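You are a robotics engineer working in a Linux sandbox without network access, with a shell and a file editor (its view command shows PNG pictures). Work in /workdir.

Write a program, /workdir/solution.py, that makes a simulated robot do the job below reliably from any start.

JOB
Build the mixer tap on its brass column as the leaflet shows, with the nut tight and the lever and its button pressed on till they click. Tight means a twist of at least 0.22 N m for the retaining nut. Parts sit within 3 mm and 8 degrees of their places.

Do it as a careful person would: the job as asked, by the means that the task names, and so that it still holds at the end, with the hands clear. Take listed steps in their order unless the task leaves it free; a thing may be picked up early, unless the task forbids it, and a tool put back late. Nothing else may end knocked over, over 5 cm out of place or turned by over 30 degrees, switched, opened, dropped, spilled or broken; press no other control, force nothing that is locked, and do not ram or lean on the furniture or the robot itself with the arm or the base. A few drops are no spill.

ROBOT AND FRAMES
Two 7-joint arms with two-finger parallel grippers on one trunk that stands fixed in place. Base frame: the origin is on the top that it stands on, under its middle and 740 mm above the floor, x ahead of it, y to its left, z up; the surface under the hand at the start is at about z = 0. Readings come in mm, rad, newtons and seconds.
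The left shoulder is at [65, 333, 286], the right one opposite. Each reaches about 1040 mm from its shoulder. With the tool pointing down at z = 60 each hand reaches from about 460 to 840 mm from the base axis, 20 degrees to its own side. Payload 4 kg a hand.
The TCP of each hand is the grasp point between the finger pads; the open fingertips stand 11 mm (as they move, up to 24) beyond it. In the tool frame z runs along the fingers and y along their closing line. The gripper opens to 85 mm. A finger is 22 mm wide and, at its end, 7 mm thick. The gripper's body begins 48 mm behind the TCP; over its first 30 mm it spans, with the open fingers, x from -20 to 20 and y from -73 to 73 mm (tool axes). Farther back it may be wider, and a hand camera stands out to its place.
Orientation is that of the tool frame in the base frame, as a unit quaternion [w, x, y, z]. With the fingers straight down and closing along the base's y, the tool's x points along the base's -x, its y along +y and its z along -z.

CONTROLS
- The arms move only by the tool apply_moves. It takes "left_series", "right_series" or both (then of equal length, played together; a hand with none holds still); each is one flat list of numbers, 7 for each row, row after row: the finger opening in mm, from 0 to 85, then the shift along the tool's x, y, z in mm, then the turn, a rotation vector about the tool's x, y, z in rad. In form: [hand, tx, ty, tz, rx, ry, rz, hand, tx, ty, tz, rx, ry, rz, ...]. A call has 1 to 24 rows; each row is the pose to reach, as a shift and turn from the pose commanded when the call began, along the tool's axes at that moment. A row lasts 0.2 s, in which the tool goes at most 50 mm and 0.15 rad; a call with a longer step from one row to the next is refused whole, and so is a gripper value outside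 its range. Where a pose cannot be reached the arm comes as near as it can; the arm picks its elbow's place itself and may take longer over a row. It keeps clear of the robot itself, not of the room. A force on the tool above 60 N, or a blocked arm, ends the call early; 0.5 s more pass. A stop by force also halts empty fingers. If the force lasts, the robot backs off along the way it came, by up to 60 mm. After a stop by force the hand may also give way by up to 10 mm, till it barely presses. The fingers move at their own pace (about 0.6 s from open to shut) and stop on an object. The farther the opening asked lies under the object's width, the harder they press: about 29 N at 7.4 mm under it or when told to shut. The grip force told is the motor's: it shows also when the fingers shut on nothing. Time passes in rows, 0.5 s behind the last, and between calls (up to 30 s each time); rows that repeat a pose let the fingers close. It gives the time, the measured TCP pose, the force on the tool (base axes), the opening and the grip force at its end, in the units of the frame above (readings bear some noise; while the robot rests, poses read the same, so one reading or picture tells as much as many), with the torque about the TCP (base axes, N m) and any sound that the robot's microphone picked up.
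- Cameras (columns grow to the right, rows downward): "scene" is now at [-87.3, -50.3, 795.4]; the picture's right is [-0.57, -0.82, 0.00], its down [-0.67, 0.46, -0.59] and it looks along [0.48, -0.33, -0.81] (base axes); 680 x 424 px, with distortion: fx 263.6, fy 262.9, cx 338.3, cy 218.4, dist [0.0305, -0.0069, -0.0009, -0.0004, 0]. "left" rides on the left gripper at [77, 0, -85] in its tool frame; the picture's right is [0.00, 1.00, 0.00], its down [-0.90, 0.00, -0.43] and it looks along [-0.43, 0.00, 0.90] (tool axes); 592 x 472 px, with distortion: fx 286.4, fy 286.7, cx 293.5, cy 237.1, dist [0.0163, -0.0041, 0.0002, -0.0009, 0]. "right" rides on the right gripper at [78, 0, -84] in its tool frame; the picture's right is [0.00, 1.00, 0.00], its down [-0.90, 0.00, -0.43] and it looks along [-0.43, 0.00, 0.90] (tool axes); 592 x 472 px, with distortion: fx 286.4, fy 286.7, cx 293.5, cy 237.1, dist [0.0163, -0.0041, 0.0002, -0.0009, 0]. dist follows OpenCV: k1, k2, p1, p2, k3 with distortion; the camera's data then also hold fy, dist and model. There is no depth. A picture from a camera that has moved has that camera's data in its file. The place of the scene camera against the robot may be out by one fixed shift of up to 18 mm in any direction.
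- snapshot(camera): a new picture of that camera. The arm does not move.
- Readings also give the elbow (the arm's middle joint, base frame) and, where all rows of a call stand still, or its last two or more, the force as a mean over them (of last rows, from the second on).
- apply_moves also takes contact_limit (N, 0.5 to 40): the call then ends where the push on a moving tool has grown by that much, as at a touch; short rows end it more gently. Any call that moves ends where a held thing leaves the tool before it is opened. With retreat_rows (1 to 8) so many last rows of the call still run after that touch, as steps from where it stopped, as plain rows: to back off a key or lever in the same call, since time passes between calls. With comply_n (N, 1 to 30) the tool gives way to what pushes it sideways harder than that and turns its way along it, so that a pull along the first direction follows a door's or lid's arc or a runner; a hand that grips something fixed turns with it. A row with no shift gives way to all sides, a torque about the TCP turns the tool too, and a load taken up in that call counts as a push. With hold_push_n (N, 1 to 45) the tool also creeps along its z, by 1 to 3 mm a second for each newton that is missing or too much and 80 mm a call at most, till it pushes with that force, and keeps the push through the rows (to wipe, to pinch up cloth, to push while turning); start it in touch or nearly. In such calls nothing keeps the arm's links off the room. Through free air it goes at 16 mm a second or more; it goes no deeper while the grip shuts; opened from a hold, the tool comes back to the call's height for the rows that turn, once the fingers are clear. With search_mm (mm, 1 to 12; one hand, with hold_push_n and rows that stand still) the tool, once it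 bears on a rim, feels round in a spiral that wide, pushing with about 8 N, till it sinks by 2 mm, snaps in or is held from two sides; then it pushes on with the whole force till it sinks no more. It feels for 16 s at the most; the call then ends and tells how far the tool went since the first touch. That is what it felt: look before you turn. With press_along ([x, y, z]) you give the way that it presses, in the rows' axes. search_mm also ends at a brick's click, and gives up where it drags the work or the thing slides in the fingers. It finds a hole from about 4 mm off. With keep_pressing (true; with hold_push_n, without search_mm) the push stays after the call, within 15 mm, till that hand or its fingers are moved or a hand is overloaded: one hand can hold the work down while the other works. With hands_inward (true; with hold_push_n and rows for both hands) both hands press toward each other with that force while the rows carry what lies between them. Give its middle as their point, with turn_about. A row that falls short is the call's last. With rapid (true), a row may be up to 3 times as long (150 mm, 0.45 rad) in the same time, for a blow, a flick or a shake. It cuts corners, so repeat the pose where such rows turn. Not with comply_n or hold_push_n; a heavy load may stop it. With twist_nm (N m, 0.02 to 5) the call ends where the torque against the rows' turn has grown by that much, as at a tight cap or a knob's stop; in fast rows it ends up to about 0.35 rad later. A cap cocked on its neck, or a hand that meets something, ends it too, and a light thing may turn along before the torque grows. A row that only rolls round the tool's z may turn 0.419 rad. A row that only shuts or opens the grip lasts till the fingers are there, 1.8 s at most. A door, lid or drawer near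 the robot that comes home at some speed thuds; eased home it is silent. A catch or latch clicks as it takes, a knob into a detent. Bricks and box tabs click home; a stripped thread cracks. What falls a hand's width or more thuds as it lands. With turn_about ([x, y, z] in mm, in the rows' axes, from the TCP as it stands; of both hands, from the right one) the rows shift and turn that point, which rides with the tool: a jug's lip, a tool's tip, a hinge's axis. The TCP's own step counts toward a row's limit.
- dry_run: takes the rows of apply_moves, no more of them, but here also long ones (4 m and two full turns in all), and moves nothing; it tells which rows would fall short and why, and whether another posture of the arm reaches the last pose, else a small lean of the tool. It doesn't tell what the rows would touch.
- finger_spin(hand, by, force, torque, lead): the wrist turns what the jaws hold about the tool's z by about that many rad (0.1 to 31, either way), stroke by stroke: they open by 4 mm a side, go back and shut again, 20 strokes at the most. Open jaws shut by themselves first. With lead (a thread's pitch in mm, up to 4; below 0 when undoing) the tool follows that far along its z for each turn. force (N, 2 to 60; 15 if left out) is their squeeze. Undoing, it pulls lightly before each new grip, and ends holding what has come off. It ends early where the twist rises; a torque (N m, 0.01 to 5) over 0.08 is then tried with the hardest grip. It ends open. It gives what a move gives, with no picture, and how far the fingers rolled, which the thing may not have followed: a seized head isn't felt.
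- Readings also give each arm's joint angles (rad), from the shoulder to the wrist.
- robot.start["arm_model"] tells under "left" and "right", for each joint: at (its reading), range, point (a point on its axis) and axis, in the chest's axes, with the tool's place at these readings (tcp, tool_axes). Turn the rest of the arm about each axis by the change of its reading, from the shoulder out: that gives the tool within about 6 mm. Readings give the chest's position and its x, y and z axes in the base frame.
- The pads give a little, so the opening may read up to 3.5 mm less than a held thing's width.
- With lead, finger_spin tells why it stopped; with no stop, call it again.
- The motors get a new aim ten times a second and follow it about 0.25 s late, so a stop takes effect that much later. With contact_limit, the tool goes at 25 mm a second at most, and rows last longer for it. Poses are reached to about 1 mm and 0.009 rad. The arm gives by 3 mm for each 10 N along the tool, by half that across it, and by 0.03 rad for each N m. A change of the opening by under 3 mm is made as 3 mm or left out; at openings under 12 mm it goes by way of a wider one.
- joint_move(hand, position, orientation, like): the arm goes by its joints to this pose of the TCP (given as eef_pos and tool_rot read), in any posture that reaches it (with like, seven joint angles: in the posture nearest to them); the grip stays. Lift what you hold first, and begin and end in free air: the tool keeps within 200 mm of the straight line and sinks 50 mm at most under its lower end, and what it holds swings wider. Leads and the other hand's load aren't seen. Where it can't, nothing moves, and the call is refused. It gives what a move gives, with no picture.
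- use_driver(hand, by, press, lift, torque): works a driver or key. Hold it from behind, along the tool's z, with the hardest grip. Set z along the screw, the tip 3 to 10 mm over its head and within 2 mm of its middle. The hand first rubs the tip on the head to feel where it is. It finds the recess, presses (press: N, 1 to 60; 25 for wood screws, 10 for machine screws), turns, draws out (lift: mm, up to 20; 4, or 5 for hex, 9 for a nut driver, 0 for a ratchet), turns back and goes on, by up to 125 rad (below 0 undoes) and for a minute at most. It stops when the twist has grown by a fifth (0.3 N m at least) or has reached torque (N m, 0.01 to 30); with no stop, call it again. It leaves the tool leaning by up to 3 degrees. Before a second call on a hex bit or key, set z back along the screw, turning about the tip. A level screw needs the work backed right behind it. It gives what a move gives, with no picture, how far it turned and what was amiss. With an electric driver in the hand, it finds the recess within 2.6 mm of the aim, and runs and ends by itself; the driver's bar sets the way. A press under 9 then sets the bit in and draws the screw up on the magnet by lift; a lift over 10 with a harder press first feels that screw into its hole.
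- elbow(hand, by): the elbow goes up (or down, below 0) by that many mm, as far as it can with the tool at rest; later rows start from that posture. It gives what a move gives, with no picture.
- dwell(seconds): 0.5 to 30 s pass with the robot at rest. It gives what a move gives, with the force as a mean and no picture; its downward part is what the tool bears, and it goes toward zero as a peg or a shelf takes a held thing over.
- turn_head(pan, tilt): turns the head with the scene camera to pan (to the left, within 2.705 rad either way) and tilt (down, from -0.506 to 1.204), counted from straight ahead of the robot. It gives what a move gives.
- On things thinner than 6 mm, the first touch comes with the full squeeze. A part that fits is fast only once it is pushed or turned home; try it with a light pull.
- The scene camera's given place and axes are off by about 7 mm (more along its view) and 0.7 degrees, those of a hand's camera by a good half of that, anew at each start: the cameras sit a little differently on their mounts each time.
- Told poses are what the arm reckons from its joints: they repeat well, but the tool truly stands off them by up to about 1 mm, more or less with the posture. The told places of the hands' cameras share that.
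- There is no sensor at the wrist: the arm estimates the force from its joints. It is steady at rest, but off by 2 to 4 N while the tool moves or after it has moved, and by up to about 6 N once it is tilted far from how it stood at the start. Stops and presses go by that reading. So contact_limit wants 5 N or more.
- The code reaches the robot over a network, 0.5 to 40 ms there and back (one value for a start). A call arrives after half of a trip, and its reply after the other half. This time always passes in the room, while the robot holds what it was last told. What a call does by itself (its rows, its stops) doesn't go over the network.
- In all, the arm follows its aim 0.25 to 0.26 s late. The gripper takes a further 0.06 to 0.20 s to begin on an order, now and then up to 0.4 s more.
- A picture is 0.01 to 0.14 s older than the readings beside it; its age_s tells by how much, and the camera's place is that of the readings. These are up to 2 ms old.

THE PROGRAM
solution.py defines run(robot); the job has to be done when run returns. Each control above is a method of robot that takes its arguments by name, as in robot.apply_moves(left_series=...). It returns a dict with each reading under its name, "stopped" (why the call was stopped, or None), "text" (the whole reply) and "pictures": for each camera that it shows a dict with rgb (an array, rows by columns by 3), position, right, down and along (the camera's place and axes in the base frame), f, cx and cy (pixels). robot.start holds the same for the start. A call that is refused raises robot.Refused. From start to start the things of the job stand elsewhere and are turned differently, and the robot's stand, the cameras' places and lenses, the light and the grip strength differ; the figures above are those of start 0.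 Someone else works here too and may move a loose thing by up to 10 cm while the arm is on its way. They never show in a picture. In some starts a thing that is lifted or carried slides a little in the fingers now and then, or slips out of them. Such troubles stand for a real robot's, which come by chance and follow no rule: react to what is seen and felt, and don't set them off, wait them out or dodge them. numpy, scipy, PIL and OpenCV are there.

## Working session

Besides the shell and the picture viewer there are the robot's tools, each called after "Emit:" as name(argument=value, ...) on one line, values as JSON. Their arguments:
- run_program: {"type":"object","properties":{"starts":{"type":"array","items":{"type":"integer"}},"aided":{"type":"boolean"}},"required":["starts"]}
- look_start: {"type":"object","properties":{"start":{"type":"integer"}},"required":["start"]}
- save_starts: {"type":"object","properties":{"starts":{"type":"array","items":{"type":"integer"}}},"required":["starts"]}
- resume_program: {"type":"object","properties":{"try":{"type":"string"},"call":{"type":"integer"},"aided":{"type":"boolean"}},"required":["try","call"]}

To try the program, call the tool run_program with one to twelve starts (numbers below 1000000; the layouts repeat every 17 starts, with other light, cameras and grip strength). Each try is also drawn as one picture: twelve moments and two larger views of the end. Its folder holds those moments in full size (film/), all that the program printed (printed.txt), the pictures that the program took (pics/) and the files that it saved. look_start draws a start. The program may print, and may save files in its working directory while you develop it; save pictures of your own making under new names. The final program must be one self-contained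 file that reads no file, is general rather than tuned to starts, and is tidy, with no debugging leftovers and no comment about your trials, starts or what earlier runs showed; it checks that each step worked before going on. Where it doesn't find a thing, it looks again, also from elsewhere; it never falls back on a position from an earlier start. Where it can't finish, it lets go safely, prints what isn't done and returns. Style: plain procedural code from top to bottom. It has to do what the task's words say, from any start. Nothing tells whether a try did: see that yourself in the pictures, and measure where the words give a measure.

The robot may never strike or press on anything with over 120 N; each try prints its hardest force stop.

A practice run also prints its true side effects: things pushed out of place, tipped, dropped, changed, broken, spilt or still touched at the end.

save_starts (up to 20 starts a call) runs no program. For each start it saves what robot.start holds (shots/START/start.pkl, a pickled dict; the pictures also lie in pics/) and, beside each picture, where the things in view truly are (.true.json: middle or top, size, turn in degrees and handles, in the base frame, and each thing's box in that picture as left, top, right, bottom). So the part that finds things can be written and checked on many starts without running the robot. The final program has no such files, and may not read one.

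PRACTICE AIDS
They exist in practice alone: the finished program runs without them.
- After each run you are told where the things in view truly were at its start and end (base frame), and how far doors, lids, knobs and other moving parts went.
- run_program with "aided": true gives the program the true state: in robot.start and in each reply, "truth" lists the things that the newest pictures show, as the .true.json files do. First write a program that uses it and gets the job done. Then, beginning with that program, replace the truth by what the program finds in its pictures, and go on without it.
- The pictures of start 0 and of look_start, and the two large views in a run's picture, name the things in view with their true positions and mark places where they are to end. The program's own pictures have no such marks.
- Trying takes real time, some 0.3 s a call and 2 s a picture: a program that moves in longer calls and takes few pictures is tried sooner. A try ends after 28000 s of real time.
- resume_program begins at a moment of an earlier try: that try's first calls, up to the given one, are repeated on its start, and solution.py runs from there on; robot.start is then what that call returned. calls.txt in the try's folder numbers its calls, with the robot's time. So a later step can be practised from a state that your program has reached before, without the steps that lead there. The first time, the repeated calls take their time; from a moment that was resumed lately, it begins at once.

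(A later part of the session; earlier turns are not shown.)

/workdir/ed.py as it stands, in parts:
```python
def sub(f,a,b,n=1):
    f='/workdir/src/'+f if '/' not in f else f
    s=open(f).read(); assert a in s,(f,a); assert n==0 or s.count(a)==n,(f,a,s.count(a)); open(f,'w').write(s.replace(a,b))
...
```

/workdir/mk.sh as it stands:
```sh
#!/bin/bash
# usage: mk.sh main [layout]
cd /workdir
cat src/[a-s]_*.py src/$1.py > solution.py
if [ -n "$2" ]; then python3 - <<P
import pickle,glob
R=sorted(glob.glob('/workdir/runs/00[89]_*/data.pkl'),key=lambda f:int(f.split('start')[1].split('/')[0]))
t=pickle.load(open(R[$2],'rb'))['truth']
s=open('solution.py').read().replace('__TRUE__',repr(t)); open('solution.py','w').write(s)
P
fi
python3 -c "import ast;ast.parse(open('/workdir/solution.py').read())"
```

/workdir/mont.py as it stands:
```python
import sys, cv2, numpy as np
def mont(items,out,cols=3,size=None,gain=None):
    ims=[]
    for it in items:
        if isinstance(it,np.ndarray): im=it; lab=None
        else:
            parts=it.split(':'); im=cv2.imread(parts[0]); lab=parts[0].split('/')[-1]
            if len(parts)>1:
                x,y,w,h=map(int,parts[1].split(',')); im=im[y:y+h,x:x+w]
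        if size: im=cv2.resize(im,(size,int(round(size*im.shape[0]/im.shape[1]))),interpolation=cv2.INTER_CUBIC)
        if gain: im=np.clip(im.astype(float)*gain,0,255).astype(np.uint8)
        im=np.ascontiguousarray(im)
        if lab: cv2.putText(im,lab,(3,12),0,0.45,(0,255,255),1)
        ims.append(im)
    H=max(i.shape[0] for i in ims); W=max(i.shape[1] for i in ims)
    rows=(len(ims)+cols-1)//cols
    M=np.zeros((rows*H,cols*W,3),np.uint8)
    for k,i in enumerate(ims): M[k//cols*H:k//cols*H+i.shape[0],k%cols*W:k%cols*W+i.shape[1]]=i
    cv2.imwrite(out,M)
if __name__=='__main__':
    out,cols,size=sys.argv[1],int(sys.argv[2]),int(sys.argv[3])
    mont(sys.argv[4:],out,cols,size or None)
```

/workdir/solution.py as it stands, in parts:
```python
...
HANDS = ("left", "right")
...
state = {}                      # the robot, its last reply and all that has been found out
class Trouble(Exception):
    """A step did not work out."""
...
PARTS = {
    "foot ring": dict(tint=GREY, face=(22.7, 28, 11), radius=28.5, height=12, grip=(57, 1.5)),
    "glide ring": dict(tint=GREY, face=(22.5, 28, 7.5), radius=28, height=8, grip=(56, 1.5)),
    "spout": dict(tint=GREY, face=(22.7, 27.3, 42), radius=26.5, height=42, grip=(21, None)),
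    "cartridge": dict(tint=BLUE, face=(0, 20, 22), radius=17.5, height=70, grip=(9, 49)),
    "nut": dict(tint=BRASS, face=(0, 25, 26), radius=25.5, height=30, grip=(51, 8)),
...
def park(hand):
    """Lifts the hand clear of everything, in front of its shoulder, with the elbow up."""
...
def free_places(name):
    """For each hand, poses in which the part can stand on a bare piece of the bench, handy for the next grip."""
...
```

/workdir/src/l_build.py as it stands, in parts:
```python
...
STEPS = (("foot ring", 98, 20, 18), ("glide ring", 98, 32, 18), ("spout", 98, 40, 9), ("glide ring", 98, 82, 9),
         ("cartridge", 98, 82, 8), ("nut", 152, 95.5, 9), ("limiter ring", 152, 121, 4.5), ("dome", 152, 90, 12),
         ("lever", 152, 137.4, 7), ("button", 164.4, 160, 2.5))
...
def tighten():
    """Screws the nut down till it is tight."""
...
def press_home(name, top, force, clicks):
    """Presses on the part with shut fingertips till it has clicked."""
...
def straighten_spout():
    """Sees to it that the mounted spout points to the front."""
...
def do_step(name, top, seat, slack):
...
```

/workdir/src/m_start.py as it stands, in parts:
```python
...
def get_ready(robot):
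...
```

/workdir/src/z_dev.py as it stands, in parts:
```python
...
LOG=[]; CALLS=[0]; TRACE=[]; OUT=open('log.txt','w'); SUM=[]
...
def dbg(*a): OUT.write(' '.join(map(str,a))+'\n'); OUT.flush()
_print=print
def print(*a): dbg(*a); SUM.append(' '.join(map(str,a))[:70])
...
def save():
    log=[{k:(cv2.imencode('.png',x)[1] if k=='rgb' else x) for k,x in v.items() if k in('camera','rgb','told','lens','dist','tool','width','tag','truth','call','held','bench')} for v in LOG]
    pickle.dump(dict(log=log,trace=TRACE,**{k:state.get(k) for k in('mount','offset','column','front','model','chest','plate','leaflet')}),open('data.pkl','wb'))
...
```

```bash
cd /workdir; cat src/l_build.py src/m_start.py src/z_dev.py
```

```text
# ---------------------------------------------------------------- building the tap

# The leaflet's steps: the part, the height of the tap when its turn comes, the height of its underside when it is on,
# and how much higher it may seem to come to rest (a part can sink in the fingers) without having caught on an edge.
STEPS = (("foot ring", 98, 20, 18), ("glide ring", 98, 32, 18), ("spout", 98, 40, 9), ("glide ring", 98, 82, 9),
         ("cartridge", 98, 82, 8), ("nut", 152, 95.5, 9), ("limiter ring", 152, 121, 4.5), ("dome", 152, 90, 12),
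         ("lever", 152, 137.4, 7), ("button", 164.4, 160, 2.5))
DEEPEST = 53.0                  # a ring that is let go here slides down by itself; deeper, the knuckles meet the column


def line_up_spout(goal, height):
    """Brings the hub upright over the column, by looking at it."""
    held = state["held"]
    for _ in range(3):
        before, held["pose"] = held["pose"], sight_hub()
        settle(held["hand"], *holding_at(goal, height))
        if np.linalg.norm(before[0] - held["pose"][0]) < 1.5:
            return


def spout_enters(goal, entry):
    """Lowers the spout over the column's top. Gives whether the hub came along, and did not tip up in the fingers."""
    if lower(goal, entry - 10):
        return False
    hub = compose(inverse(state["held"]["pose"]), sight_hub())
    dbg('  lag', round((hub[0] + 42 * hub[1][:, 2])[2] - 42, 1)) #DBG
    return (hub[0] + 42 * hub[1][:, 2])[2] < 42 + 4.5


def aims(name, goal):
    """Where to bring the part down, try after try, and how widely it may then feel round."""
    if name != "spout":
        return [(goal, 4), (goal, 7)]
    # A hub that catches on its tube's side still finds its way; on the far side it tips up and wedges.
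    shifts = ((-0.4, 0, 0), (-1.4, 0, 0), (-0.9, 1.2, 0), (-0.9, -1.2, 0), (0.7, 0, 0))
    return [(compose(goal, (np.array(shift), turn([0, -0.013, 0]))), 3) for shift in shifts]


def insert(name, goal, slack, slides):
    """Lowers the held part onto the tap, feeling its way where it catches. Gives whether it is on."""
    hand, entry, clicks = state["held"]["hand"], state["top"] - goal[0][2], state["clicks"]
    for aim, reach in aims(name, goal):
        aim = stress(name, aim) #DBG
        if name == "spout":
            line_up_spout(aim, entry + 14)
        settle(hand, *holding_at(aim, entry + 9))
        truth_hold() #DBG
        if name != "spout" or spout_enters(aim, entry):
            touched, before = lower(aim, 0 if slides else -8), np.inf
            dbg(' lowered', touched, round(height_over(goal), 1)) #DBG
            while touched and 2 < height_over(goal) < before - 1.5 and state["clicks"] == clicks:
                before = height_over(goal)
                feel(reach)
                dbg(' felt', round(height_over(goal), 1)) #DBG
                truth_hold() #DBG
            if height_over(goal) > slack: look(hand); tag('down', name) #DBG
            if state["clicks"] > clicks or (touched or slides) and height_over(goal) <= slack:
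                return True
        rise(hand, state["top"] + 14)
    return False


def put_on(name, seat, slack):
    """Takes the part and puts it on the tap."""
    slides = seat < DEEPEST and name != "spout"
    depth = DEEPEST if slides else seat
    entry = state["top"] - depth
    goal = pick_up(name, seats(name, depth), entry + 14)
    hand = state["held"]["hand"]
    travel(hand, *holding_at(goal, entry + (26 if name == "spout" else 16)))
    if not insert(name, goal, slack, slides):
        raise Trouble("the %s does not go on" % name)
    let_go(max(state["top"], seat + PARTS[name]["height"]) + 12)
    look(hand); tag('left', name) #DBG


def over_tap(height, opening):
    """The handiest hand, and its upright pose with the fingertips at this height on the column's axis."""
    options = [(strain(hand, column + UP * 200, down(yaw)) + 0.5 * state["parked"][hand], hand, column, down(yaw))
               for hand, column in state["column"].items() for yaw in bearing(state["front"][:, 0]) + np.arange(8) * np.pi / 4]
    _, hand, column, axes = min(options, key=lambda option: option[0])
    return hand, (column + UP * (height + fingertip(opening)), axes)


def tighten():
    """Screws the nut down till it is tight."""
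    hand, tool = over_tap(103.5, 51)
    travel(hand, *raised(tool, 65), 66)
    if follow(hand, line(pose(hand), tool, 4), contact_limit=8):
        raise Trouble("the fingers did not get round the nut")
    settle(hand, *tool)
    stops = 0
    for torque in (0.33, 0.33, 0.33, 0.33, 0.27, 0.27, 0.27):
        reply = call("finger_spin", hand=hand, by=12.0, force=20, torque=torque, lead=0 if stops else 1.5)
        dbg(' spin', reply['stopped'], reply.get('fingers rolled'), reply.get('strokes'), round(pose(hand)[0][2] - tool[0][2], 1), reply['text'][:0]) #DBG
        stops = stops + 1 if reply["stopped"] and "torque" in reply["stopped"] else 0
        if stops == 2:
            break
    state["opening"][hand] = 66
    set_opening(hand, 66)
    rise(hand, state["top"] + 12)
    if stops < 2:
        raise Trouble("the nut did not get tight")


def press_home(name, top, force, clicks):
    """Presses on the part with shut fingertips till it has clicked."""
    hand, tool = over_tap(top, 0)
    for push in (force, force + 10):
        if state["clicks"] > clicks:
            return
        travel(hand, *raised(tool, 25), 0)
        set_opening(hand, 0)
        follow(hand, line(pose(hand), raised(tool, -8), 2.5), contact_limit=6)
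        dbg(' touch', round(pose(hand)[0][2] - tool[0][2], 1), state['clicks']) #DBG
        call("apply_moves", **series(hand, pose(hand), [pose(hand)] * 12, 0), hold_push_n=push)
        dbg(' pressed', round(pose(hand)[0][2] - tool[0][2], 1), state['clicks']) #DBG
        rise(hand, top + 20)
    if state["clicks"] == clicks:
        raise Trouble("the %s did not click" % name)


def spout_yaw():
    """By how much the mounted spout is turned from the front, as a picture of its tube shows."""
    tube = np.array([[100, 0, 85.0], [148, 0, 101.0]])

    def placed(numbers, seen):
        return state["column"][seen["camera"]], turn(numbers[0] * UP) @ state["front"], None

    for distance in (330, 380, 430):
        view = look_at(state["plate"] + np.linspace(*tube, 8) @ state["front"].T + 25 * UP, distance)
        if view:
            tag('yaw', 'spout') #DBG
            (yaw,), met = max((fit([view], lambda eye: flanks(eye, *tube, 9, GREYER, 20), placed, [guess], (5, 3, 2))
                               for guess in np.arange(-2, 2, 0.04)), key=lambda each: each[1])
            dbg(' spout yaw', round(np.degrees(yaw), 1), round(met, 2), [t['yaw'] for t in view['truth'] or [] if 'swivel' in t['name']]) #DBG
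            if met > 0.35:
                return yaw
            state["poor eyes"].append(camera_pose(view)[0])
    raise Trouble("the tube of the mounted spout cannot be made out")


def swing_spout(yaw):
    """Takes the mounted spout by its tube, which is turned this far from the front, and swings it back."""
    options = []
    for (hand, column), side, lean in product(state["column"].items(), (0, np.pi), (-0.3, 0, 0.3)):
        grip = backed((np.array([130, 0, 84]), down(side, lean)), fingertip(21))
        arc = [compose((column, turn(angle * UP) @ state["front"]), grip) for angle in np.linspace(yaw, 0, 3 + int(abs(yaw) / 0.08))]
        cost = way_cost(hand, [arc[-1], raised(arc[-1], 65)], hand_balls(50), True) + strain(hand, *arc[0])
        if np.isfinite(cost) and can_follow(hand, arc):
            options.append((cost, hand, arc))
    if not options:
        raise Trouble("no hand can take the mounted spout")
    _, hand, arc = min(options, key=lambda option: option[0])
    travel(hand, *raised(arc[0], 65), 50)
    if not follow(hand, line(pose(hand), arc[0], 4), contact_limit=7):
        set_opening(hand, 0)
        follow(hand, arc + [arc[-1]], contact_limit=15)
        set_opening(hand, 50)
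    rise(hand, 142)


def straighten_spout():
    """Sees to it that the mounted spout points to the front."""
    for tolerance in (0.018, 0.03, 0.03, 0.03):
        yaw = spout_yaw()
        if abs(yaw) < tolerance:
            return
        swing_spout(yaw)
    raise Trouble("the spout does not point to the front")


def recover():
    """After a trouble: notes where a part was lost, lifts the hands, and stands a held part on the bench."""
    held = state["held"]
    if held and lost():
        state["last seen"] = (carried()[0] * [1, 1, 0], turn(bearing(carried()[1][:, 0]) * UP))
        state["held"], state["doubts"] = None, []
    for hand in HANDS:
        if not state["parked"][hand]:
            tool = pose(hand)
            if tool[0][2] < 100 and not held:
                move(hand, *backed(tool, HOVER), step=15)
            rise(hand, state["top"] + 14)
    if state["held"]:
        hand, grip = held["hand"], inverse(held["pose"])
        balls = hand_balls(approach_opening(held["name"]))
        goals = free_places(held["name"])[hand]
        set_down(min(goals, key=lambda goal: way_cost(hand, [raised(compose(goal, grip), z) for z in (2, 40, 100)], balls, True)))


def make_room():
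    """Moves aside the parts that the spout would hang over, since a hand could hardly get them out from there."""
    for _ in range(6):
        suspects = [(score, name, frame) for name, *_ in STEPS[3:] for score, *frame in leads(name)[:2]
                    if score > 0.6 * leads(name)[0][0] and spout_gap(part_balls(name, frame)) < 28]
        dbg(' room', [(round(float(s), 2), n, np.round(f[0])) for s, n, f in suspects]) #DBG
        if not suspects:
            return
        _, name, frame = max(suspects, key=lambda each: each[0])
        found = inspect(name, *frame)
        if not found or spout_gap(part_balls(name, found[0])) > 32:
            doubt(name, frame[0], 0.5)
            continue
        state["last seen"] = found[0]
        try:
            set_down(pick_up(name, free_places(name), 100))
        except Trouble as trouble:
            print("Trying again, since %s." % trouble)
            recover()
        survey(320)


def do_step(name, top, seat, slack):
    state.update({"top": top, "bad grips": [], "poor eyes": []})
    if name == "spout":
        make_room()
    state.pop("last seen", None)
    clicks = state["clicks"]
    for tries_left in range(9, -1, -1):
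        try:
            put_on(name, seat, slack)
            break
        except Trouble as trouble:
            if not tries_left or 'not found' in str(trouble):
                raise
            print("Trying again, since %s." % trouble)
            recover()
    state["built"].append(name)
    state["top"] = max(top, seat + PARTS[name]["height"])
    if name == "spout":
        straighten_spout()
    if name == "nut":
        tighten()
    if name == "lever":
        press_home(name, 165.5, 26, clicks)
    if name == "button":
        press_home(name, 175, 14, clicks)


# ---------------------------------------------------------------- getting ready

def find_plate():
    """Finds the plate in the first pictures or, failing that, in new ones."""
    views = [as_view(camera, picture) for camera, picture in state["reply"]["pictures"].items()]
    score, middle, yaw = max((spot_plate(view) for view in views), key=lambda each: each[0])
    dbg('plate', round(score, 2), middle) #DBG
    for pan, tilt in product((0, -0.7, 0.7), (0.95, 0.7)):
        if score > 2.3:
            break
        for hand in HANDS:
            park(hand)
        call("turn_head", pan=pan, tilt=tilt)
        score, middle, yaw = max((spot_plate(look(camera)) for camera in ("scene",) + HANDS), key=lambda each: each[0])
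    if score <= 2.3:
        raise Trouble("the plate with the column was not found")
    state["plate"], state["front"] = middle * [1, 1, 0], turn((yaw + np.pi) * UP)
    state["leaflet"] = leaflet_block(state["plate"] + 65 * heading(yaw), yaw, 260)


def plate_views(hand, poses):
    views = []
    for tool in poses:
        if can_follow(hand, [tool]):
            travel(hand, *tool, 85)
            call("dwell", seconds=0.5)
            views.append(look(hand))
            tag('cal') #DBG
    return views


def calibrate(hand):
    """Looks at the plate from all round, to learn the column's place and how this hand's camera sits."""
    middle, yaw = state["plate"], bearing(-state["front"][:, 0])
    azimuth = bearing(middle - shoulder(hand))
    views = plate_views(hand, [(middle + 200 * UP, down(azimuth + roll)) for roll in (-2.4, -0.8, 0.8, 2.4)])
    state["offset"][hand] = told_offset(views)
    guesses = [middle] + [place for score, place, _ in map(spot_plate, views) if score > 1.5]
    guesses.append(np.median(guesses, axis=0))
    middle, yaw, mount, met = max((fit_plate(views, guess, yaw, np.zeros(6)) for guess in guesses), key=lambda each: each[3])
    if met > 0.5:
        state["plate"] = middle
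        views += plate_views(hand, [(middle + height * UP - back * heading(yaw), down(yaw, lean))
                                    for height, lean, back in ((135, 0, 0), (150, 0.45, 30), (150, -0.3, 60))])
        state["offset"][hand] = told_offset(views)
        middle, yaw, mount, met = fit_plate(views, middle, yaw, mount)
    dbg('cal', hand, len(views), np.round(middle, 1), round(met, 2), np.round(mount[:3], 1)) #DBG
    if met <= 0.5:
        raise Trouble("the %s camera does not show the plate's marks" % hand)
    state["mount"][hand], state["column"][hand] = mount, middle
    state["plate"], state["front"] = middle, turn((yaw + np.pi) * UP)
    return views


def get_ready(robot):
    state.update(robot=robot, reply=robot.start, model=robot.start["arm_model"], chest=np.array(robot.start["chest position"]),
                 opening=dict.fromkeys(HANDS, 85.0), mount=dict.fromkeys(HANDS + ("scene",), np.zeros(6)), column={}, bench={},
                 offset=dict.fromkeys(HANDS + ("scene",), np.zeros(3)), parked=dict.fromkeys(HANDS, False), built=[], top=STEPS[0][1], held=None, clicks=0)
    find_plate()
    for hand in HANDS:
        park(hand)
    views = []
    for hand in HANDS:
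        if np.hypot(*(state["plate"] - shoulder(hand))[:2]) < 620:
            views += calibrate(hand)
    state["leaflet"] = find_leaflet(views)
    survey(320)
    state["leaflet"] = find_leaflet(views + state["views"])


import pickle,time,resource
LOG=[]; CALLS=[0]; TRACE=[]; OUT=open('log.txt','w'); SUM=[]
RENAME={'spout':'swivel spout','cartridge':'mixer cartridge','nut':'retaining nut','dome':'cover dome','lever':'tap lever','button':'cover button'}
def dbg(*a): OUT.write(' '.join(map(str,a))+'\n'); OUT.flush()
_print=print
def print(*a): dbg(*a); SUM.append(' '.join(map(str,a))[:70])
def note(v): v['tag']=''; v['truth']=state.get('snap truth') or state['reply'].get('truth'); v['call']=CALLS[0]; LOG.append(v)
def tag(*a):
    LOG[-1]['tag']=' '.join(a[::-1])
    if state['held']: LOG[-1]['held']=dict(state['held'])
def true_held():
    h=state['held']; ts=[t for t in state['reply'].get('truth') or [] if t['name']==RENAME.get(h['name'],h['name'])]
    if not ts: return None
    tool=pose(h['hand']); t=min(ts,key=lambda t:np.linalg.norm(t['centre']-tool[0]))
    return tool[1].T@(t['centre']-tool[0]),t
def trace(name,r):
    CALLS[0]+=1
    if r.get('stopped') and name!='finger_spin' and 'changed by as much' not in r['stopped']: dbg('  STOP',CALLS[0],name,r['stopped'][:120])
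    if r.get('heard'): dbg('  HEARD',CALLS[0],r['heard'])
    if name=='snapshot': state['snap truth']=r.get('truth')
    if 't' not in r: return
    h=state.get('held')
    TRACE.append(dict(call=CALLS[0],name=name,t=r['t'],stopped=r.get('stopped'),heard=r.get('heard'),held=h and (h['hand'],h['name']),truth=h and r.get('truth'),
        **{k:(pose(k),r[k+'_width'],r[k+'_contact_force'],r[k+'_torque'],r[k+'_grip_force']) for k in HANDS}))
    for k in HANDS: state['q3']=max(state.get('q3',0),abs(r[k+'_joint angles'][2]))
    x=h and true_held()
    if x and state['opening'][h['hand']]==0:
        if 'c0' not in h: h['c0']=h['c1']=x[0]
        if np.linalg.norm(x[0]-h['c1'])>1.8:
            dbg('  SLID',CALLS[0],name,np.round(x[0]-h['c0'],1),'tilt',x[1]['tilt'],'z',x[1]['foot_top_z'],'w',r[h['hand']+'_width']); h['c1']=x[0]
def true_pose(t):
    n=t['name']; c=np.array(t['centre'],float); A=turn(np.radians(t['yaw']-90)*UP)
    if n=='swivel spout': A=A@turn([0,np.radians(t['tilt']),0]); return c-A@[73,0,39.5],A
    c[2]=t['foot_top_z'][0]
    if n=='tap lever': c=c-37*A[:,0]
    if n=='mixer cartridge': c=c-2*A[:,0]
    return c,A
def truth_lying(name,ly,label='lying'):
    ts=[t for t in state['reply'].get('truth') or [] if t['name']==RENAME.get(name,name)]
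    if not ts: return
    t=min(ts,key=lambda t:np.linalg.norm(true_pose(t)[0]-ly[0])); p,A=true_pose(t)
    dbg('  T',label,np.round(ly[0]-p,1),'tilt',round(float(np.degrees(np.arccos(min(1,ly[1][2,2]))))),t['tilt'],('yaw %.0f'%np.degrees(wrap(bearing(ly[1][:,0])-bearing(A[:,0]))) if name in KEYED else ''))
def truth_hold(): h=state['held']; truth_lying(h['name'],compose(pose(h['hand']),h['pose']),'hold')
STRESS=0; YAWS=[]; RNG=np.random.default_rng(int(time.time()*1000)%100000)
def stress(name,aim):
    if name=='cartridge' and YAWS: a=YAWS.pop(0); dbg(' stress yaw',a); return aim[0],turn(np.radians(a)*UP)@aim[1]
    if not STRESS: return aim
    d=heading(RNG.uniform(0,6.28))*STRESS*(0.5 if name=='spout' else 1); dbg(' stress',np.round(d@aim[1],1))
    return aim[0]+d,aim[1]
def save():
    log=[{k:(cv2.imencode('.png',x)[1] if k=='rgb' else x) for k,x in v.items() if k in('camera','rgb','told','lens','dist','tool','width','tag','truth','call','held','bench')} for v in LOG]
    pickle.dump(dict(log=log,trace=TRACE,**{k:state.get(k) for k in('mount','offset','column','front','model','chest','plate','leaflet')}),open('data.pkl','wb'))
def run(robot):
    np.set_printoptions(precision=2,suppress=True); t0=time.time()
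    try:
        get_ready(robot)
        for step in STEPS:
            dbg('==',step[0],'call',CALLS[0],'t',state['reply']['t'],'q3',state['q3']); state['q3']=0
            do_step(*step)
        straighten_spout()
        dbg('DONE')
    except Trouble as e:
        dbg('FAILED',e)
    except Exception:
        import traceback; dbg('CRASH',traceback.format_exc()[-900:])
    finally:
        save()
    try:
        if not state['held']:
            for hand in HANDS: park(hand)
    except Trouble as e: dbg('FAILED park',e)
    dbg('calls',CALLS[0],'pics',len(LOG),'q3',state['q3'],'t',state['reply']['t'],'real',round(time.time()-t0),'cpu',round(time.process_time()),'MB',resource.getrusage(0).ru_maxrss//1024)
```

```bash
cd /workdir; cat src/y3.py src/z_lib.py dev.py show.py
```

```text
import pickle,time,resource
LOG=[]; CALLS=[0]; TRACE=[]; OUT=open('log.txt','w'); SUM=[]
RENAME={'spout':'swivel spout','cartridge':'mixer cartridge','nut':'retaining nut','dome':'cover dome','lever':'tap lever','button':'cover button'}
def dbg(*a): OUT.write(' '.join(map(str,a))+'\n'); OUT.flush()
_print=print
def print(*a): dbg(*a); SUM.append(' '.join(map(str,a))[:70])
def note(v): v['tag']=''; v['truth']=state.get('snap truth') or state['reply'].get('truth'); v['call']=CALLS[0]; LOG.append(v)
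def tag(*a):
    LOG[-1]['tag']=' '.join(a[::-1])
    if state['held']: LOG[-1]['held']=dict(state['held'])
def true_held():
    h=state['held']; ts=[t for t in state['reply'].get('truth') or [] if t['name']==RENAME.get(h['name'],h['name'])]
    if not ts: return None
    tool=pose(h['hand']); t=min(ts,key=lambda t:np.linalg.norm(t['centre']-tool[0]))
    return tool[1].T@(t['centre']-tool[0]),t
def trace(name,r):
    CALLS[0]+=1
    if r.get('stopped') and name!='finger_spin' and 'changed by as much' not in r['stopped']: dbg('  STOP',CALLS[0],name,r['stopped'][:120])
    if r.get('heard'): dbg('  HEARD',CALLS[0],r['heard'])
    if name=='snapshot': state['snap truth']=r.get('truth')
    if 't' not in r: return
    h=state.get('held')
    TRACE.append(dict(call=CALLS[0],name=name,t=r['t'],stopped=r.get('stopped'),heard=r.get('heard'),held=h and (h['hand'],h['name']),truth=h and r.get('truth'),
        **{k:(pose(k),r[k+'_width'],r[k+'_contact_force'],r[k+'_torque'],r[k+'_grip_force']) for k in HANDS}))
    for k in HANDS: state['q3']=max(state.get('q3',0),abs(r[k+'_joint angles'][2]))
    x=h and true_held()
    if x and state['opening'][h['hand']]==0:
        if 'c0' not in h: h['c0']=h['c1']=x[0]
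        if np.linalg.norm(x[0]-h['c1'])>1.8:
            dbg('  SLID',CALLS[0],name,np.round(x[0]-h['c0'],1),'tilt',x[1]['tilt'],'z',x[1]['foot_top_z'],'w',r[h['hand']+'_width']); h['c1']=x[0]
def true_pose(t):
    n=t['name']; c=np.array(t['centre'],float); A=turn(np.radians(t['yaw']-90)*UP)
    if n=='swivel spout': A=A@turn([0,np.radians(t['tilt']),0]); return c-A@[73,0,39.5],A
    c[2]=t['foot_top_z'][0]
    if n=='tap lever': c=c-37*A[:,0]
    if n=='mixer cartridge': c=c-2*A[:,0]
    return c,A
def truth_lying(name,ly,label='lying'):
    ts=[t for t in state['reply'].get('truth') or [] if t['name']==RENAME.get(name,name)]
    if not ts: return
    t=min(ts,key=lambda t:np.linalg.norm(true_pose(t)[0]-ly[0])); p,A=true_pose(t)
    dbg('  T',label,np.round(ly[0]-p,1),'tilt',round(float(np.degrees(np.arccos(min(1,ly[1][2,2]))))),t['tilt'],('yaw %.0f'%np.degrees(wrap(bearing(ly[1][:,0])-bearing(A[:,0]))) if name in KEYED else ''))
def truth_hold(): h=state['held']; truth_lying(h['name'],compose(pose(h['hand']),h['pose']),'hold')
STRESS=0.0; YAWS=[]; RNG=np.random.default_rng(int(time.time()*1000)%100000)
def stress(name,aim):
    if name=='cartridge' and YAWS: a=YAWS.pop(0); dbg(' stress yaw',a); return aim[0],turn(np.radians(a)*UP)@aim[1]
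    if not STRESS: return aim
    d=heading(RNG.uniform(0,6.28))*STRESS*(0.5 if name=='spout' else 1); dbg(' stress',np.round(d@aim[1],1))
    return aim[0]+d,aim[1]
def save():
    log=[{k:(cv2.imencode('.png',x)[1] if k=='rgb' else x) for k,x in v.items() if k in('camera','rgb','told','lens','dist','tool','width','tag','truth','call','held','bench')} for v in LOG]
    pickle.dump(dict(log=log,trace=TRACE,**{k:state.get(k) for k in('mount','offset','column','front','model','chest','plate','leaflet')}),open('data.pkl','wb'))

def restore(robot,folder,built,top,held=None):
    np.set_printoptions(precision=2,suppress=True)
    d=pickle.load(open('/workdir/runs/'+folder+'/data.pkl','rb'))
    state.update(robot=robot,reply=robot.start,opening=dict.fromkeys(HANDS,85.0),bench={},parked=dict.fromkeys(HANDS,True),built=built,top=top,held=None,clicks=0,doubts=[],views=[],q3=0,
        **{k:d[k] for k in('mount','offset','column','front','model','chest','plate','leaflet')})
    state['bad grips']=[]; state['poor eyes']=[]
    if held:
        v=[v for v in d['log'] if v.get('held') and v['call']<=held][-1] if held>0 else [v for v in d['log'] if v.get('held') and v['call']>=-held][0]
        state['held']={k:v['held'][k] for k in('hand','name','pose')}; h=state['held']['hand']; state['opening'][h]=0; state['parked'][h]=False
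    return d
def st(h):
    r=state['reply']; return f"F{np.round(r[h+'_contact_force'],0)} T{np.round(r[h+'_torque'],2)} w{r[h+'_width']} {r.get('heard') or ''} {(r['stopped'] or '')[:200]}"

def run(robot):
    np.set_printoptions(precision=2,suppress=True)
    try:
        get_ready(robot); state['poor eyes']=[]; state['bad grips']=[]
        for name in ('button','cartridge','nut','dome','limiter ring','lever','glide ring','spout'):
            for rep in range(3 if name in('button','cartridge') else 1):
                try:
                    goal=pick_up(name,seats(name,100),60); hand=state['held']['hand']
                    rise(hand,RNG.uniform(103,125)); tool=pose(hand); d=unit((state['plate']+state['front']@[200,0,0]-tool[0])*[1,1,0]); k=int(RNG.integers(1,3))
                    poses=[(tool[0]+d*30*i,tool[1]) for i in range(1,k+5)]
                    s=series(hand,tool,poses,0); rows=s[hand+'_series']
                    for i in range(k,len(poses)): rows[7*i]=PARTS[name]['grip'][0]+20
                    state['opening'][hand]=rows[-7]; c0=carried()[0]; state['held']=None
                    call('apply_moves',**s); r=call('dwell',seconds=1.5); v=look(hand); tag('dropped',name)
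                    t=min([t for t in v['truth'] if t['name']==RENAME.get(name,name)],key=lambda t:np.linalg.norm(t['centre']-c0),default=None)
                    dbg('DROP',name,k,t and (np.round(t['centre']-c0*[1,1,0]),t['tilt'],t['foot_top_z']))
                    state['doubts']=[]
                    if t is None or t['tilt']>30:
                        if t:
                            state['poor eyes']=[]
                            for j in range(2):
                                w=look_at(np.array([t['centre']])+[[30,0,20],[-30,0,20],[0,30,20],[0,-30,20]],210); tag('toppled',name); state['poor eyes'].append(camera_pose(w)[0])
                        state.pop('last seen',None); break
                    state['last seen']=true_pose(t)
                except Trouble as e:
                    dbg('TROUBLE',name,e); recover()
            state.pop('last seen',None)
        survey(320)
    except Exception:
        import traceback; _print('CRASH',traceback.format_exc()[-900:])
    finally: save()


import pickle,time,resource
LOG=[]; CALLS=[0]; TRACE=[]; OUT=open('log.txt','w'); SUM=[]
RENAME={'spout':'swivel spout','cartridge':'mixer cartridge','nut':'retaining nut','dome':'cover dome','lever':'tap lever','button':'cover button'}
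def dbg(*a): OUT.write(' '.join(map(str,a))+'\n'); OUT.flush()
_print=print
def print(*a): dbg(*a); SUM.append(' '.join(map(str,a))[:70])
def note(v): v['tag']=''; v['truth']=state.get('snap truth') or state['reply'].get('truth'); v['call']=CALLS[0]; LOG.append(v)
def tag(*a):
    LOG[-1]['tag']=' '.join(a[::-1])
    if state['held']: LOG[-1]['held']=dict(state['held'])
def true_held():
    h=state['held']; ts=[t for t in state['reply'].get('truth') or [] if t['name']==RENAME.get(h['name'],h['name'])]
    if not ts: return None
    tool=pose(h['hand']); t=min(ts,key=lambda t:np.linalg.norm(t['centre']-tool[0]))
    return tool[1].T@(t['centre']-tool[0]),t
def trace(name,r):
    CALLS[0]+=1
    if r.get('stopped') and name!='finger_spin' and 'changed by as much' not in r['stopped']: dbg('  STOP',CALLS[0],name,r['stopped'][:120])
    if r.get('heard'): dbg('  HEARD',CALLS[0],r['heard'])
    if name=='snapshot': state['snap truth']=r.get('truth')
    if 't' not in r: return
    h=state.get('held')
    TRACE.append(dict(call=CALLS[0],name=name,t=r['t'],stopped=r.get('stopped'),heard=r.get('heard'),held=h and (h['hand'],h['name']),truth=h and r.get('truth'),
        **{k:(pose(k),r[k+'_width'],r[k+'_contact_force'],r[k+'_torque'],r[k+'_grip_force']) for k in HANDS}))
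    for k in HANDS: state['q3']=max(state.get('q3',0),abs(r[k+'_joint angles'][2]))
    x=h and true_held()
    if x and state['opening'][h['hand']]==0:
        if 'c0' not in h: h['c0']=h['c1']=x[0]
        if np.linalg.norm(x[0]-h['c1'])>1.8:
            dbg('  SLID',CALLS[0],name,np.round(x[0]-h['c0'],1),'tilt',x[1]['tilt'],'z',x[1]['foot_top_z'],'w',r[h['hand']+'_width']); h['c1']=x[0]
def true_pose(t):
    n=t['name']; c=np.array(t['centre'],float); A=turn(np.radians(t['yaw']-90)*UP)
    if n=='swivel spout': A=A@turn([0,np.radians(t['tilt']),0]); return c-A@[73,0,39.5],A
    c[2]=t['foot_top_z'][0]
    if n=='tap lever': c=c-37*A[:,0]
    if n=='mixer cartridge': c=c-2*A[:,0]
    return c,A
def truth_lying(name,ly,label='lying'):
    ts=[t for t in state['reply'].get('truth') or [] if t['name']==RENAME.get(name,name)]
    if not ts: return
    t=min(ts,key=lambda t:np.linalg.norm(true_pose(t)[0]-ly[0])); p,A=true_pose(t)
    dbg('  T',label,np.round(ly[0]-p,1),'tilt',round(float(np.degrees(np.arccos(min(1,ly[1][2,2]))))),t['tilt'],('yaw %.0f'%np.degrees(wrap(bearing(ly[1][:,0])-bearing(A[:,0]))) if name in KEYED else ''))
def truth_hold(): h=state['held']; truth_lying(h['name'],compose(pose(h['hand']),h['pose']),'hold')
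STRESS=0.0; YAWS=[]; RNG=np.random.default_rng(int(time.time()*1000)%100000)
def stress(name,aim):
    if name=='cartridge' and YAWS: a=YAWS.pop(0); dbg(' stress yaw',a); return aim[0],turn(np.radians(a)*UP)@aim[1]
    if not STRESS: return aim
    d=heading(RNG.uniform(0,6.28))*STRESS*(0.5 if name=='spout' else 1); dbg(' stress',np.round(d@aim[1],1))
    return aim[0]+d,aim[1]
def save():
    log=[{k:(cv2.imencode('.png',x)[1] if k=='rgb' else x) for k,x in v.items() if k in('camera','rgb','told','lens','dist','tool','width','tag','truth','call','held','bench')} for v in LOG]
    pickle.dump(dict(log=log,trace=TRACE,**{k:state.get(k) for k in('mount','offset','column','front','model','chest','plate','leaflet')}),open('data.pkl','wb'))

def restore(robot,folder,built,top,held=None):
    np.set_printoptions(precision=2,suppress=True)
    d=pickle.load(open('/workdir/runs/'+folder+'/data.pkl','rb'))
    state.update(robot=robot,reply=robot.start,opening=dict.fromkeys(HANDS,85.0),bench={},parked=dict.fromkeys(HANDS,True),built=built,top=top,held=None,clicks=0,doubts=[],views=[],q3=0,
        **{k:d[k] for k in('mount','offset','column','front','model','chest','plate','leaflet')})
    state['bad grips']=[]; state['poor eyes']=[]
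    if held:
        v=[v for v in d['log'] if v.get('held') and v['call']<=held][-1] if held>0 else [v for v in d['log'] if v.get('held') and v['call']>=-held][0]
        state['held']={k:v['held'][k] for k in('hand','name','pose')}; h=state['held']['hand']; state['opening'][h]=0; state['parked'][h]=False
    return d
def st(h):
    r=state['reply']; return f"F{np.round(r[h+'_contact_force'],0)} T{np.round(r[h+'_torque'],2)} w{r[h+'_width']} {r.get('heard') or ''} {(r['stopped'] or '')[:200]}"
import pickle,json,glob,time,sys
for f in sorted(glob.glob('/workdir/src/[a-s]_*.py')): exec(compile(open(f).read(),f,'exec'))
from mont import mont
np.set_printoptions(precision=2,suppress=True,linewidth=200)
def fresh():
    state.setdefault('bench',{})
    state.update(mount={c:np.zeros(6) for c in ('left','right','scene')},offset={c:np.zeros(3) for c in ('left','right','scene')})
fresh()
def load(f):
    d=pickle.load(open(f,'rb'))
    d['log']=[View(v,rgb=cv2.imdecode(v['rgb'],1)) for v in d['log']]
    state.update(model=d['model'],chest=d['chest'])
    L=d['log']
    for a,b in zip(L,L[1:]):
        if a.get('truth') is not None and b.get('truth'):
            a['truth']=a['truth']+[t for t in b['truth'] if t['foot_top_z'][0]<10 and not any(u['name']==t['name'] and (t['name']!='glide ring' or np.linalg.norm(np.subtract(u['centre'],t['centre']))<30) for u in a['truth'])]
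    return d
def bgr(v): return np.ascontiguousarray(v['rgb'][:,:,::-1])

RUNS=sorted(glob.glob('/workdir/runs/00[89]_*/data.pkl'),key=lambda f:int(f.split('start')[1].split('/')[0]))
def draw(v,pts,size=400,margin=20,extra=None,box=None):
    px=project(v,pts); 
    if box is None:
        c=(px.max(0)+px.min(0))/2; r=(px.max(0)-px.min(0)).max()/2+margin
    else: c,r=box
    k=size/(2*r); M=np.array([[k,0,size/2-k*c[0]],[0,k,size/2-k*c[1]]])
    im=cv2.warpAffine(np.clip(shades(v)[:,:,2::-1]*[100,120,100],0,255).astype(np.uint8),M,(size,size),flags=cv2.INTER_CUBIC)
    for p in px@M[:,:2].T+M[:,2]: cv2.circle(im,(int(p[0]*8),int(p[1]*8)),8,(255,0,255),-1,cv2.LINE_AA,3)
    if extra is not None:
        for p in extra@M[:,:2].T+M[:,2]: cv2.circle(im,(int(p[0]*8),int(p[1]*8)),8,(0,255,255),-1,cv2.LINE_AA,3)
    return im
from scipy.optimize import least_squares
def geofit(views,outline,placed,guess,reaches,prior):
    """outline(x,eye)->(rows,visible); everything may depend on x"""
    x=np.array(guess,float); guess=x.copy(); prior=np.array(prior,float)
    for reach in reaches:
        E=[]
        for v in views:
            p,A,m=placed(x,v); eye=A.T@(camera_pose(v,m)[0]-p)
            rows,vis=outline(x,eye); vis=vis&in_sight(v,p+rows[:,:3]@A.T)
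            if not vis.any(): continue
            r=rows[vis]; px=project(v,p+r[:,:3]@A.T,m); n=left_of(px,project(v,p+(r[:,:3]+0.1*r[:,3:6])@A.T,m))
            o,s=find_edges(v,px,n,r[:,6:],reach); E.append((v,eye,vis,px+n*o[:,None],n,np.clip((s-0.04)/0.12,0,1)))
        def res(x):
            out=[]
            for v,eye,vis,f,n,w in E:
                p,A,m=placed(x,v); r=outline(x,eye)[0][vis]
                out.append(w*np.sum((project(v,p+r[:,:3]@A.T,m)-f)*n,1))
            return np.concatenate(out+[(x-guess)/prior*0.3])
        s=least_squares(res,x,loss='cauchy',f_scale=max(0.4,reach/4),x_scale=prior,max_nfev=12); x=s.x
    r=s.fun[:-len(x)]
    return x,float(np.median(np.abs(r))),E

import os
CAL=pickle.load(open('/workdir/cal.pkl','rb'))
_cache={}
def layout(i):
    if i not in _cache: _cache[i]=load(RUNS[i])
    d=_cache[i]; fresh(); state['bench']={}; state.update(model=d['model'],chest=d['chest'])
    state['column']={}
    for h,(c,yaw,m) in CAL[i].items(): state['mount'][h]=m; state['column'][h]=c; state['front']=turn((yaw+np.pi)*UP); state['plate']=c
    state.update(built=[],top=98,held=None,parked={h:True for h in HANDS},leaflet=leaflet_block(state['plate']+[65,0,0],0,260))
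    for v in d['log']: 
        if v['tag'] in('cal','survey'): colours(v)
    return d
def seen_truth(d,v,name):
    ts=[t for t in (v['truth'] or []) if t['name']==name] or d['truth'][name]
    return min(ts,key=lambda t:np.linalg.norm(project(v,np.array(t['centre']))-[293,190]))
def crop(v,c,r,size=300,gain=1):
    px=project(v,np.array(c,float)); k=size/(2*r*286/np.linalg.norm(camera_pose(v)[0]-c)); M=np.array([[k,0,size/2-k*px[0]],[0,k,size/2-k*px[1]]])
    return cv2.warpAffine(np.clip(shades(v)[:,:,2::-1]*[100,120,100]*gain,0,255).astype(np.uint8),M,(size,size),flags=cv2.INTER_CUBIC)
def true_pose(t):
    n=t['name']; c=np.array(t['centre'],float); A=turn(np.radians(t['yaw']-90)*UP)
    if n=='swivel spout': A=A@turn([0,np.radians(t['tilt']),0]); return c-A@[73,0,39.5],A
    c[2]=t['foot_top_z'][0]
    if n=='tap lever': c=c-37*A[:,0]
    if n=='mixer cartridge': c=c-2*A[:,0]
    return c,A
NAMES={'foot ring': 'foot ring', 'glide ring': 'glide ring', 'swivel spout': 'spout', 'mixer cartridge': 'cartridge', 'retaining nut': 'nut', 'limiter ring': 'limiter ring', 'cover dome': 'dome', 'tap lever': 'lever', 'cover button': 'button'}

def dbg(*a): print(*a)
def trace(*a): pass
def note(*a): pass
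def tag(*a): pass
def run_data(r):
    f=glob.glob(f'/workdir/runs/{r}*/data.pkl')[0]; d=load(f); state['bench']={}
    state.update({k:d[k] for k in('mount','column','front','plate','leaflet')}); state.update(built=[],top=98,held=None,parked={h:True for h in HANDS},doubts=[]); state['poor eyes']=[]; state['bad grips']=[]
    for v in d['log']:
        if v['tag'] in('cal',''): colours(v)
    fresh(); state['mount']=dict(d['mount'])
    if d.get('offset'): state['offset']=d['offset']
    else: recal(d,f)
    return d
def recal(d,f):
    g=f.replace('data.pkl','recal.pkl')
    if not os.path.exists(g):
        out={}
        for h in d['column']:
            V=[v for v in d['log'] if v['camera']==h and v['tag']=='cal']; state['offset'][h]=told_offset(V)
            out[h]=(state['offset'][h],)+fit_plate(V,d['column'][h]-state['offset'][h]*[1,1,0],bearing(-state['front'][:,0]),d['mount'][h])
        pickle.dump(out,open(g,'wb'))
    for h,(e,c,yaw,m,met) in pickle.load(open(g,'rb')).items(): state['offset'][h]=e; state['column'][h]=c; state['mount'][h]=m
PLATE={}
def plate_true(start):
    if not PLATE:
        for i in range(17):
            c=np.mean([x[0] for x in CAL[i].values()],0); PLATE[i]=np.array([round((c[0]-35)/50)*50+35,round((c[1]-15)/50)*50+15,0.])
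    return PLATE[start%17]
def shot(s):
    r=pickle.load(open(f'/workdir/shots/{s}/start.pkl','rb')); fresh(); state['bench']={}; state['reply']=r
    return [as_view(c,p) for c,p in r['pictures'].items()]
def all_runs(first=8):
    """yields (label, data) with state set up"""
    for i in range(17):
        if first>9: break
        d=layout(i); state['doubts']=[]; state['views']=[v for v in d['log'] if v['camera'] in CAL[i]]
        state['leaflet']=find_leaflet([v for v in state['views'] if v['tag'] in('cal','survey')])
        d['views']=state['views']; yield f'L{i}',d
        _cache.pop(i)
    for f in sorted(glob.glob('/workdir/runs/0*/data.pkl')):
        r=f.split('/')[3]
        if int(r[:3])<max(first,23): continue
        d=run_data(r)
        if not d['column']: continue
        d['views']=[v for v in d['log'] if v['camera'] in d['column']]; yield r[1:3]+'_'+r.split('start')[1],d
def lk_crop(d,i,n,size=220):
    v=d['log'][i]; eye=camera_pose(v)[0]; t=min([t for t in v['truth'] if NAMES.get(t['name'])==n],key=lambda t:np.hypot(*(t['centre']-eye)[:2])); c=np.array(t['centre'])
    R={'lever':65,'spout':115,'button':25,'cartridge':38,'limiter ring':30}.get(n,45)
    im=crop(v,c,R,size); px=project(v,c); r=R*286/np.linalg.norm(eye-c); k=size/(2*r); M=np.array([[k,0,size/2-k*px[0]],[0,k,size/2-k*px[1]]])
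    return np.vstack([im,cv2.cvtColor((cv2.warpAffine(likeness(v,PARTS[n]['tint']),M,(size,size))*255).astype(np.uint8),8)])
def get(lab):
    return layout(int(lab[1:])) if lab[0]=='L' else run_data('0%s_start%s'%tuple(lab.split('_')))
exec(open('dev.py').read())
# usage: show.py run cols size [substring ...]
d=load(glob.glob(f'runs/{sys.argv[1]}*/data.pkl')[0]); ims=[]
for i,v in enumerate(d['log']):
    if len(sys.argv)>4 and not any((s.isdigit() and int(s)==i) or (not s.isdigit() and s in v['tag']) for s in sys.argv[4:]): continue
    im=bgr(v); cv2.putText(im,f"{i} {v['tag']}",(5,22),0,0.8,(0,255,255),2); ims.append(im)
mont(ims,'v/a.png',int(sys.argv[2]),int(sys.argv[3]))
```

```bash
cd /workdir; cp -r src src_bak_1100; cat ed.py
cat > src/n_main.py <<'E'


def leave():
    """Stands a part that is still held on the bench, and takes both hands well clear."""
    for action in [recover] + [lambda hand=hand: park(hand) for hand in HANDS]:
        try:
            action()
        except Trouble as trouble:
            print("While leaving, %s." % trouble)


def run(robot):
    try:
        get_ready(robot)
        for step in STEPS:
            dbg('==',step[0],'call',CALLS[0],'t',state['reply']['t'],'q3',state['q3']); state['q3']=0 #DBG
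            do_step(*step)
        straighten_spout()
        print("The tap is built.")
    except Trouble as trouble:
        print("Giving up, since %s." % trouble)
        print("Not done: %s." % ", ".join([name for name, *_ in STEPS[len(state["built"]):]] or ["the last check"]))
    leave()
E
python3 - <<'E'
import re
s=open('/workdir/src/z_dev.py').read()
i=s.index('def run(robot):')
s=s[:i]+'''_run=run
def run(robot):
    np.set_printoptions(precision=2,suppress=True); t0=time.time()
    try: _run(robot)
    except Exception:
        import traceback; dbg('CRASH',traceback.format_exc()[-900:]); _print('CRASH')
    finally:
        save()
    dbg('calls',CALLS[0],'pics',len(LOG),'q3',state['q3'],'t',state['reply']['t'],'real',round(time.time()-t0),'cpu',round(time.process_time()),'MB',resource.getrusage(0).ru_maxrss//1024)
    _print(' | '.join(SUM[-4:]))
'''
open('/workdir/src/z_dev.py','w').write(s)
E
cat > /tmp/e.py <<'E'
exec(open('/workdir/ed.py').read())
sub('l_build.py',''' or 'not found' in str(trouble):''',''':''')
sub('l_build.py','''        goals = free_places(held["name"])[hand]
''','''        goals = free_places(held["name"])[hand]
        if not goals:
            raise Trouble("there is no free place for the %s" % held["name"])
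''')
sub('l_build.py','''    state["built"].append(name)
    state["top"] = max(top, seat + PARTS[name]["height"])
    if name == "spout":
        straighten_spout()
    if name == "nut":
        tighten()
    if name == "lever":
        press_home(name, 165.5, 26, clicks)
    if name == "button":
        press_home(name, 175, 14, clicks)
''','''    state["built"].append(name)
    state["top"] = max(top, seat + PARTS[name]["height"])
    if name == "spout":
        straighten_spout()
    if name == "nut":
        tighten()
    if name == "lever":
        press_home(name, 165.5, 26, clicks)
    if name == "button":
        press_home(name, 175, 14, clicks)
    state["done"] += 1
''')
sub('n_main.py','STEPS[len(state["built"]):]','STEPS[state["done"]:]')
sub('m_start.py','held=None, clicks=0)','held=None, clicks=0, done=0)')
E
python3 /tmp/e.py; ./mk.sh z_dev; wc -l solution.py
```

```text
def sub(f,a,b,n=1):
    f='/workdir/src/'+f if '/' not in f else f
    s=open(f).read(); assert a in s,(f,a); assert n==0 or s.count(a)==n,(f,a,s.count(a)); open(f,'w').write(s.replace(a,b))
def between(f,a,b,new):
    f='/workdir/src/'+f
    s=open(f).read(); i=s.index(a); j=s.index(b,i+1) if b else len(s); open(f,'w').write(s[:i]+new+s[j:])
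1766 solution.py
```

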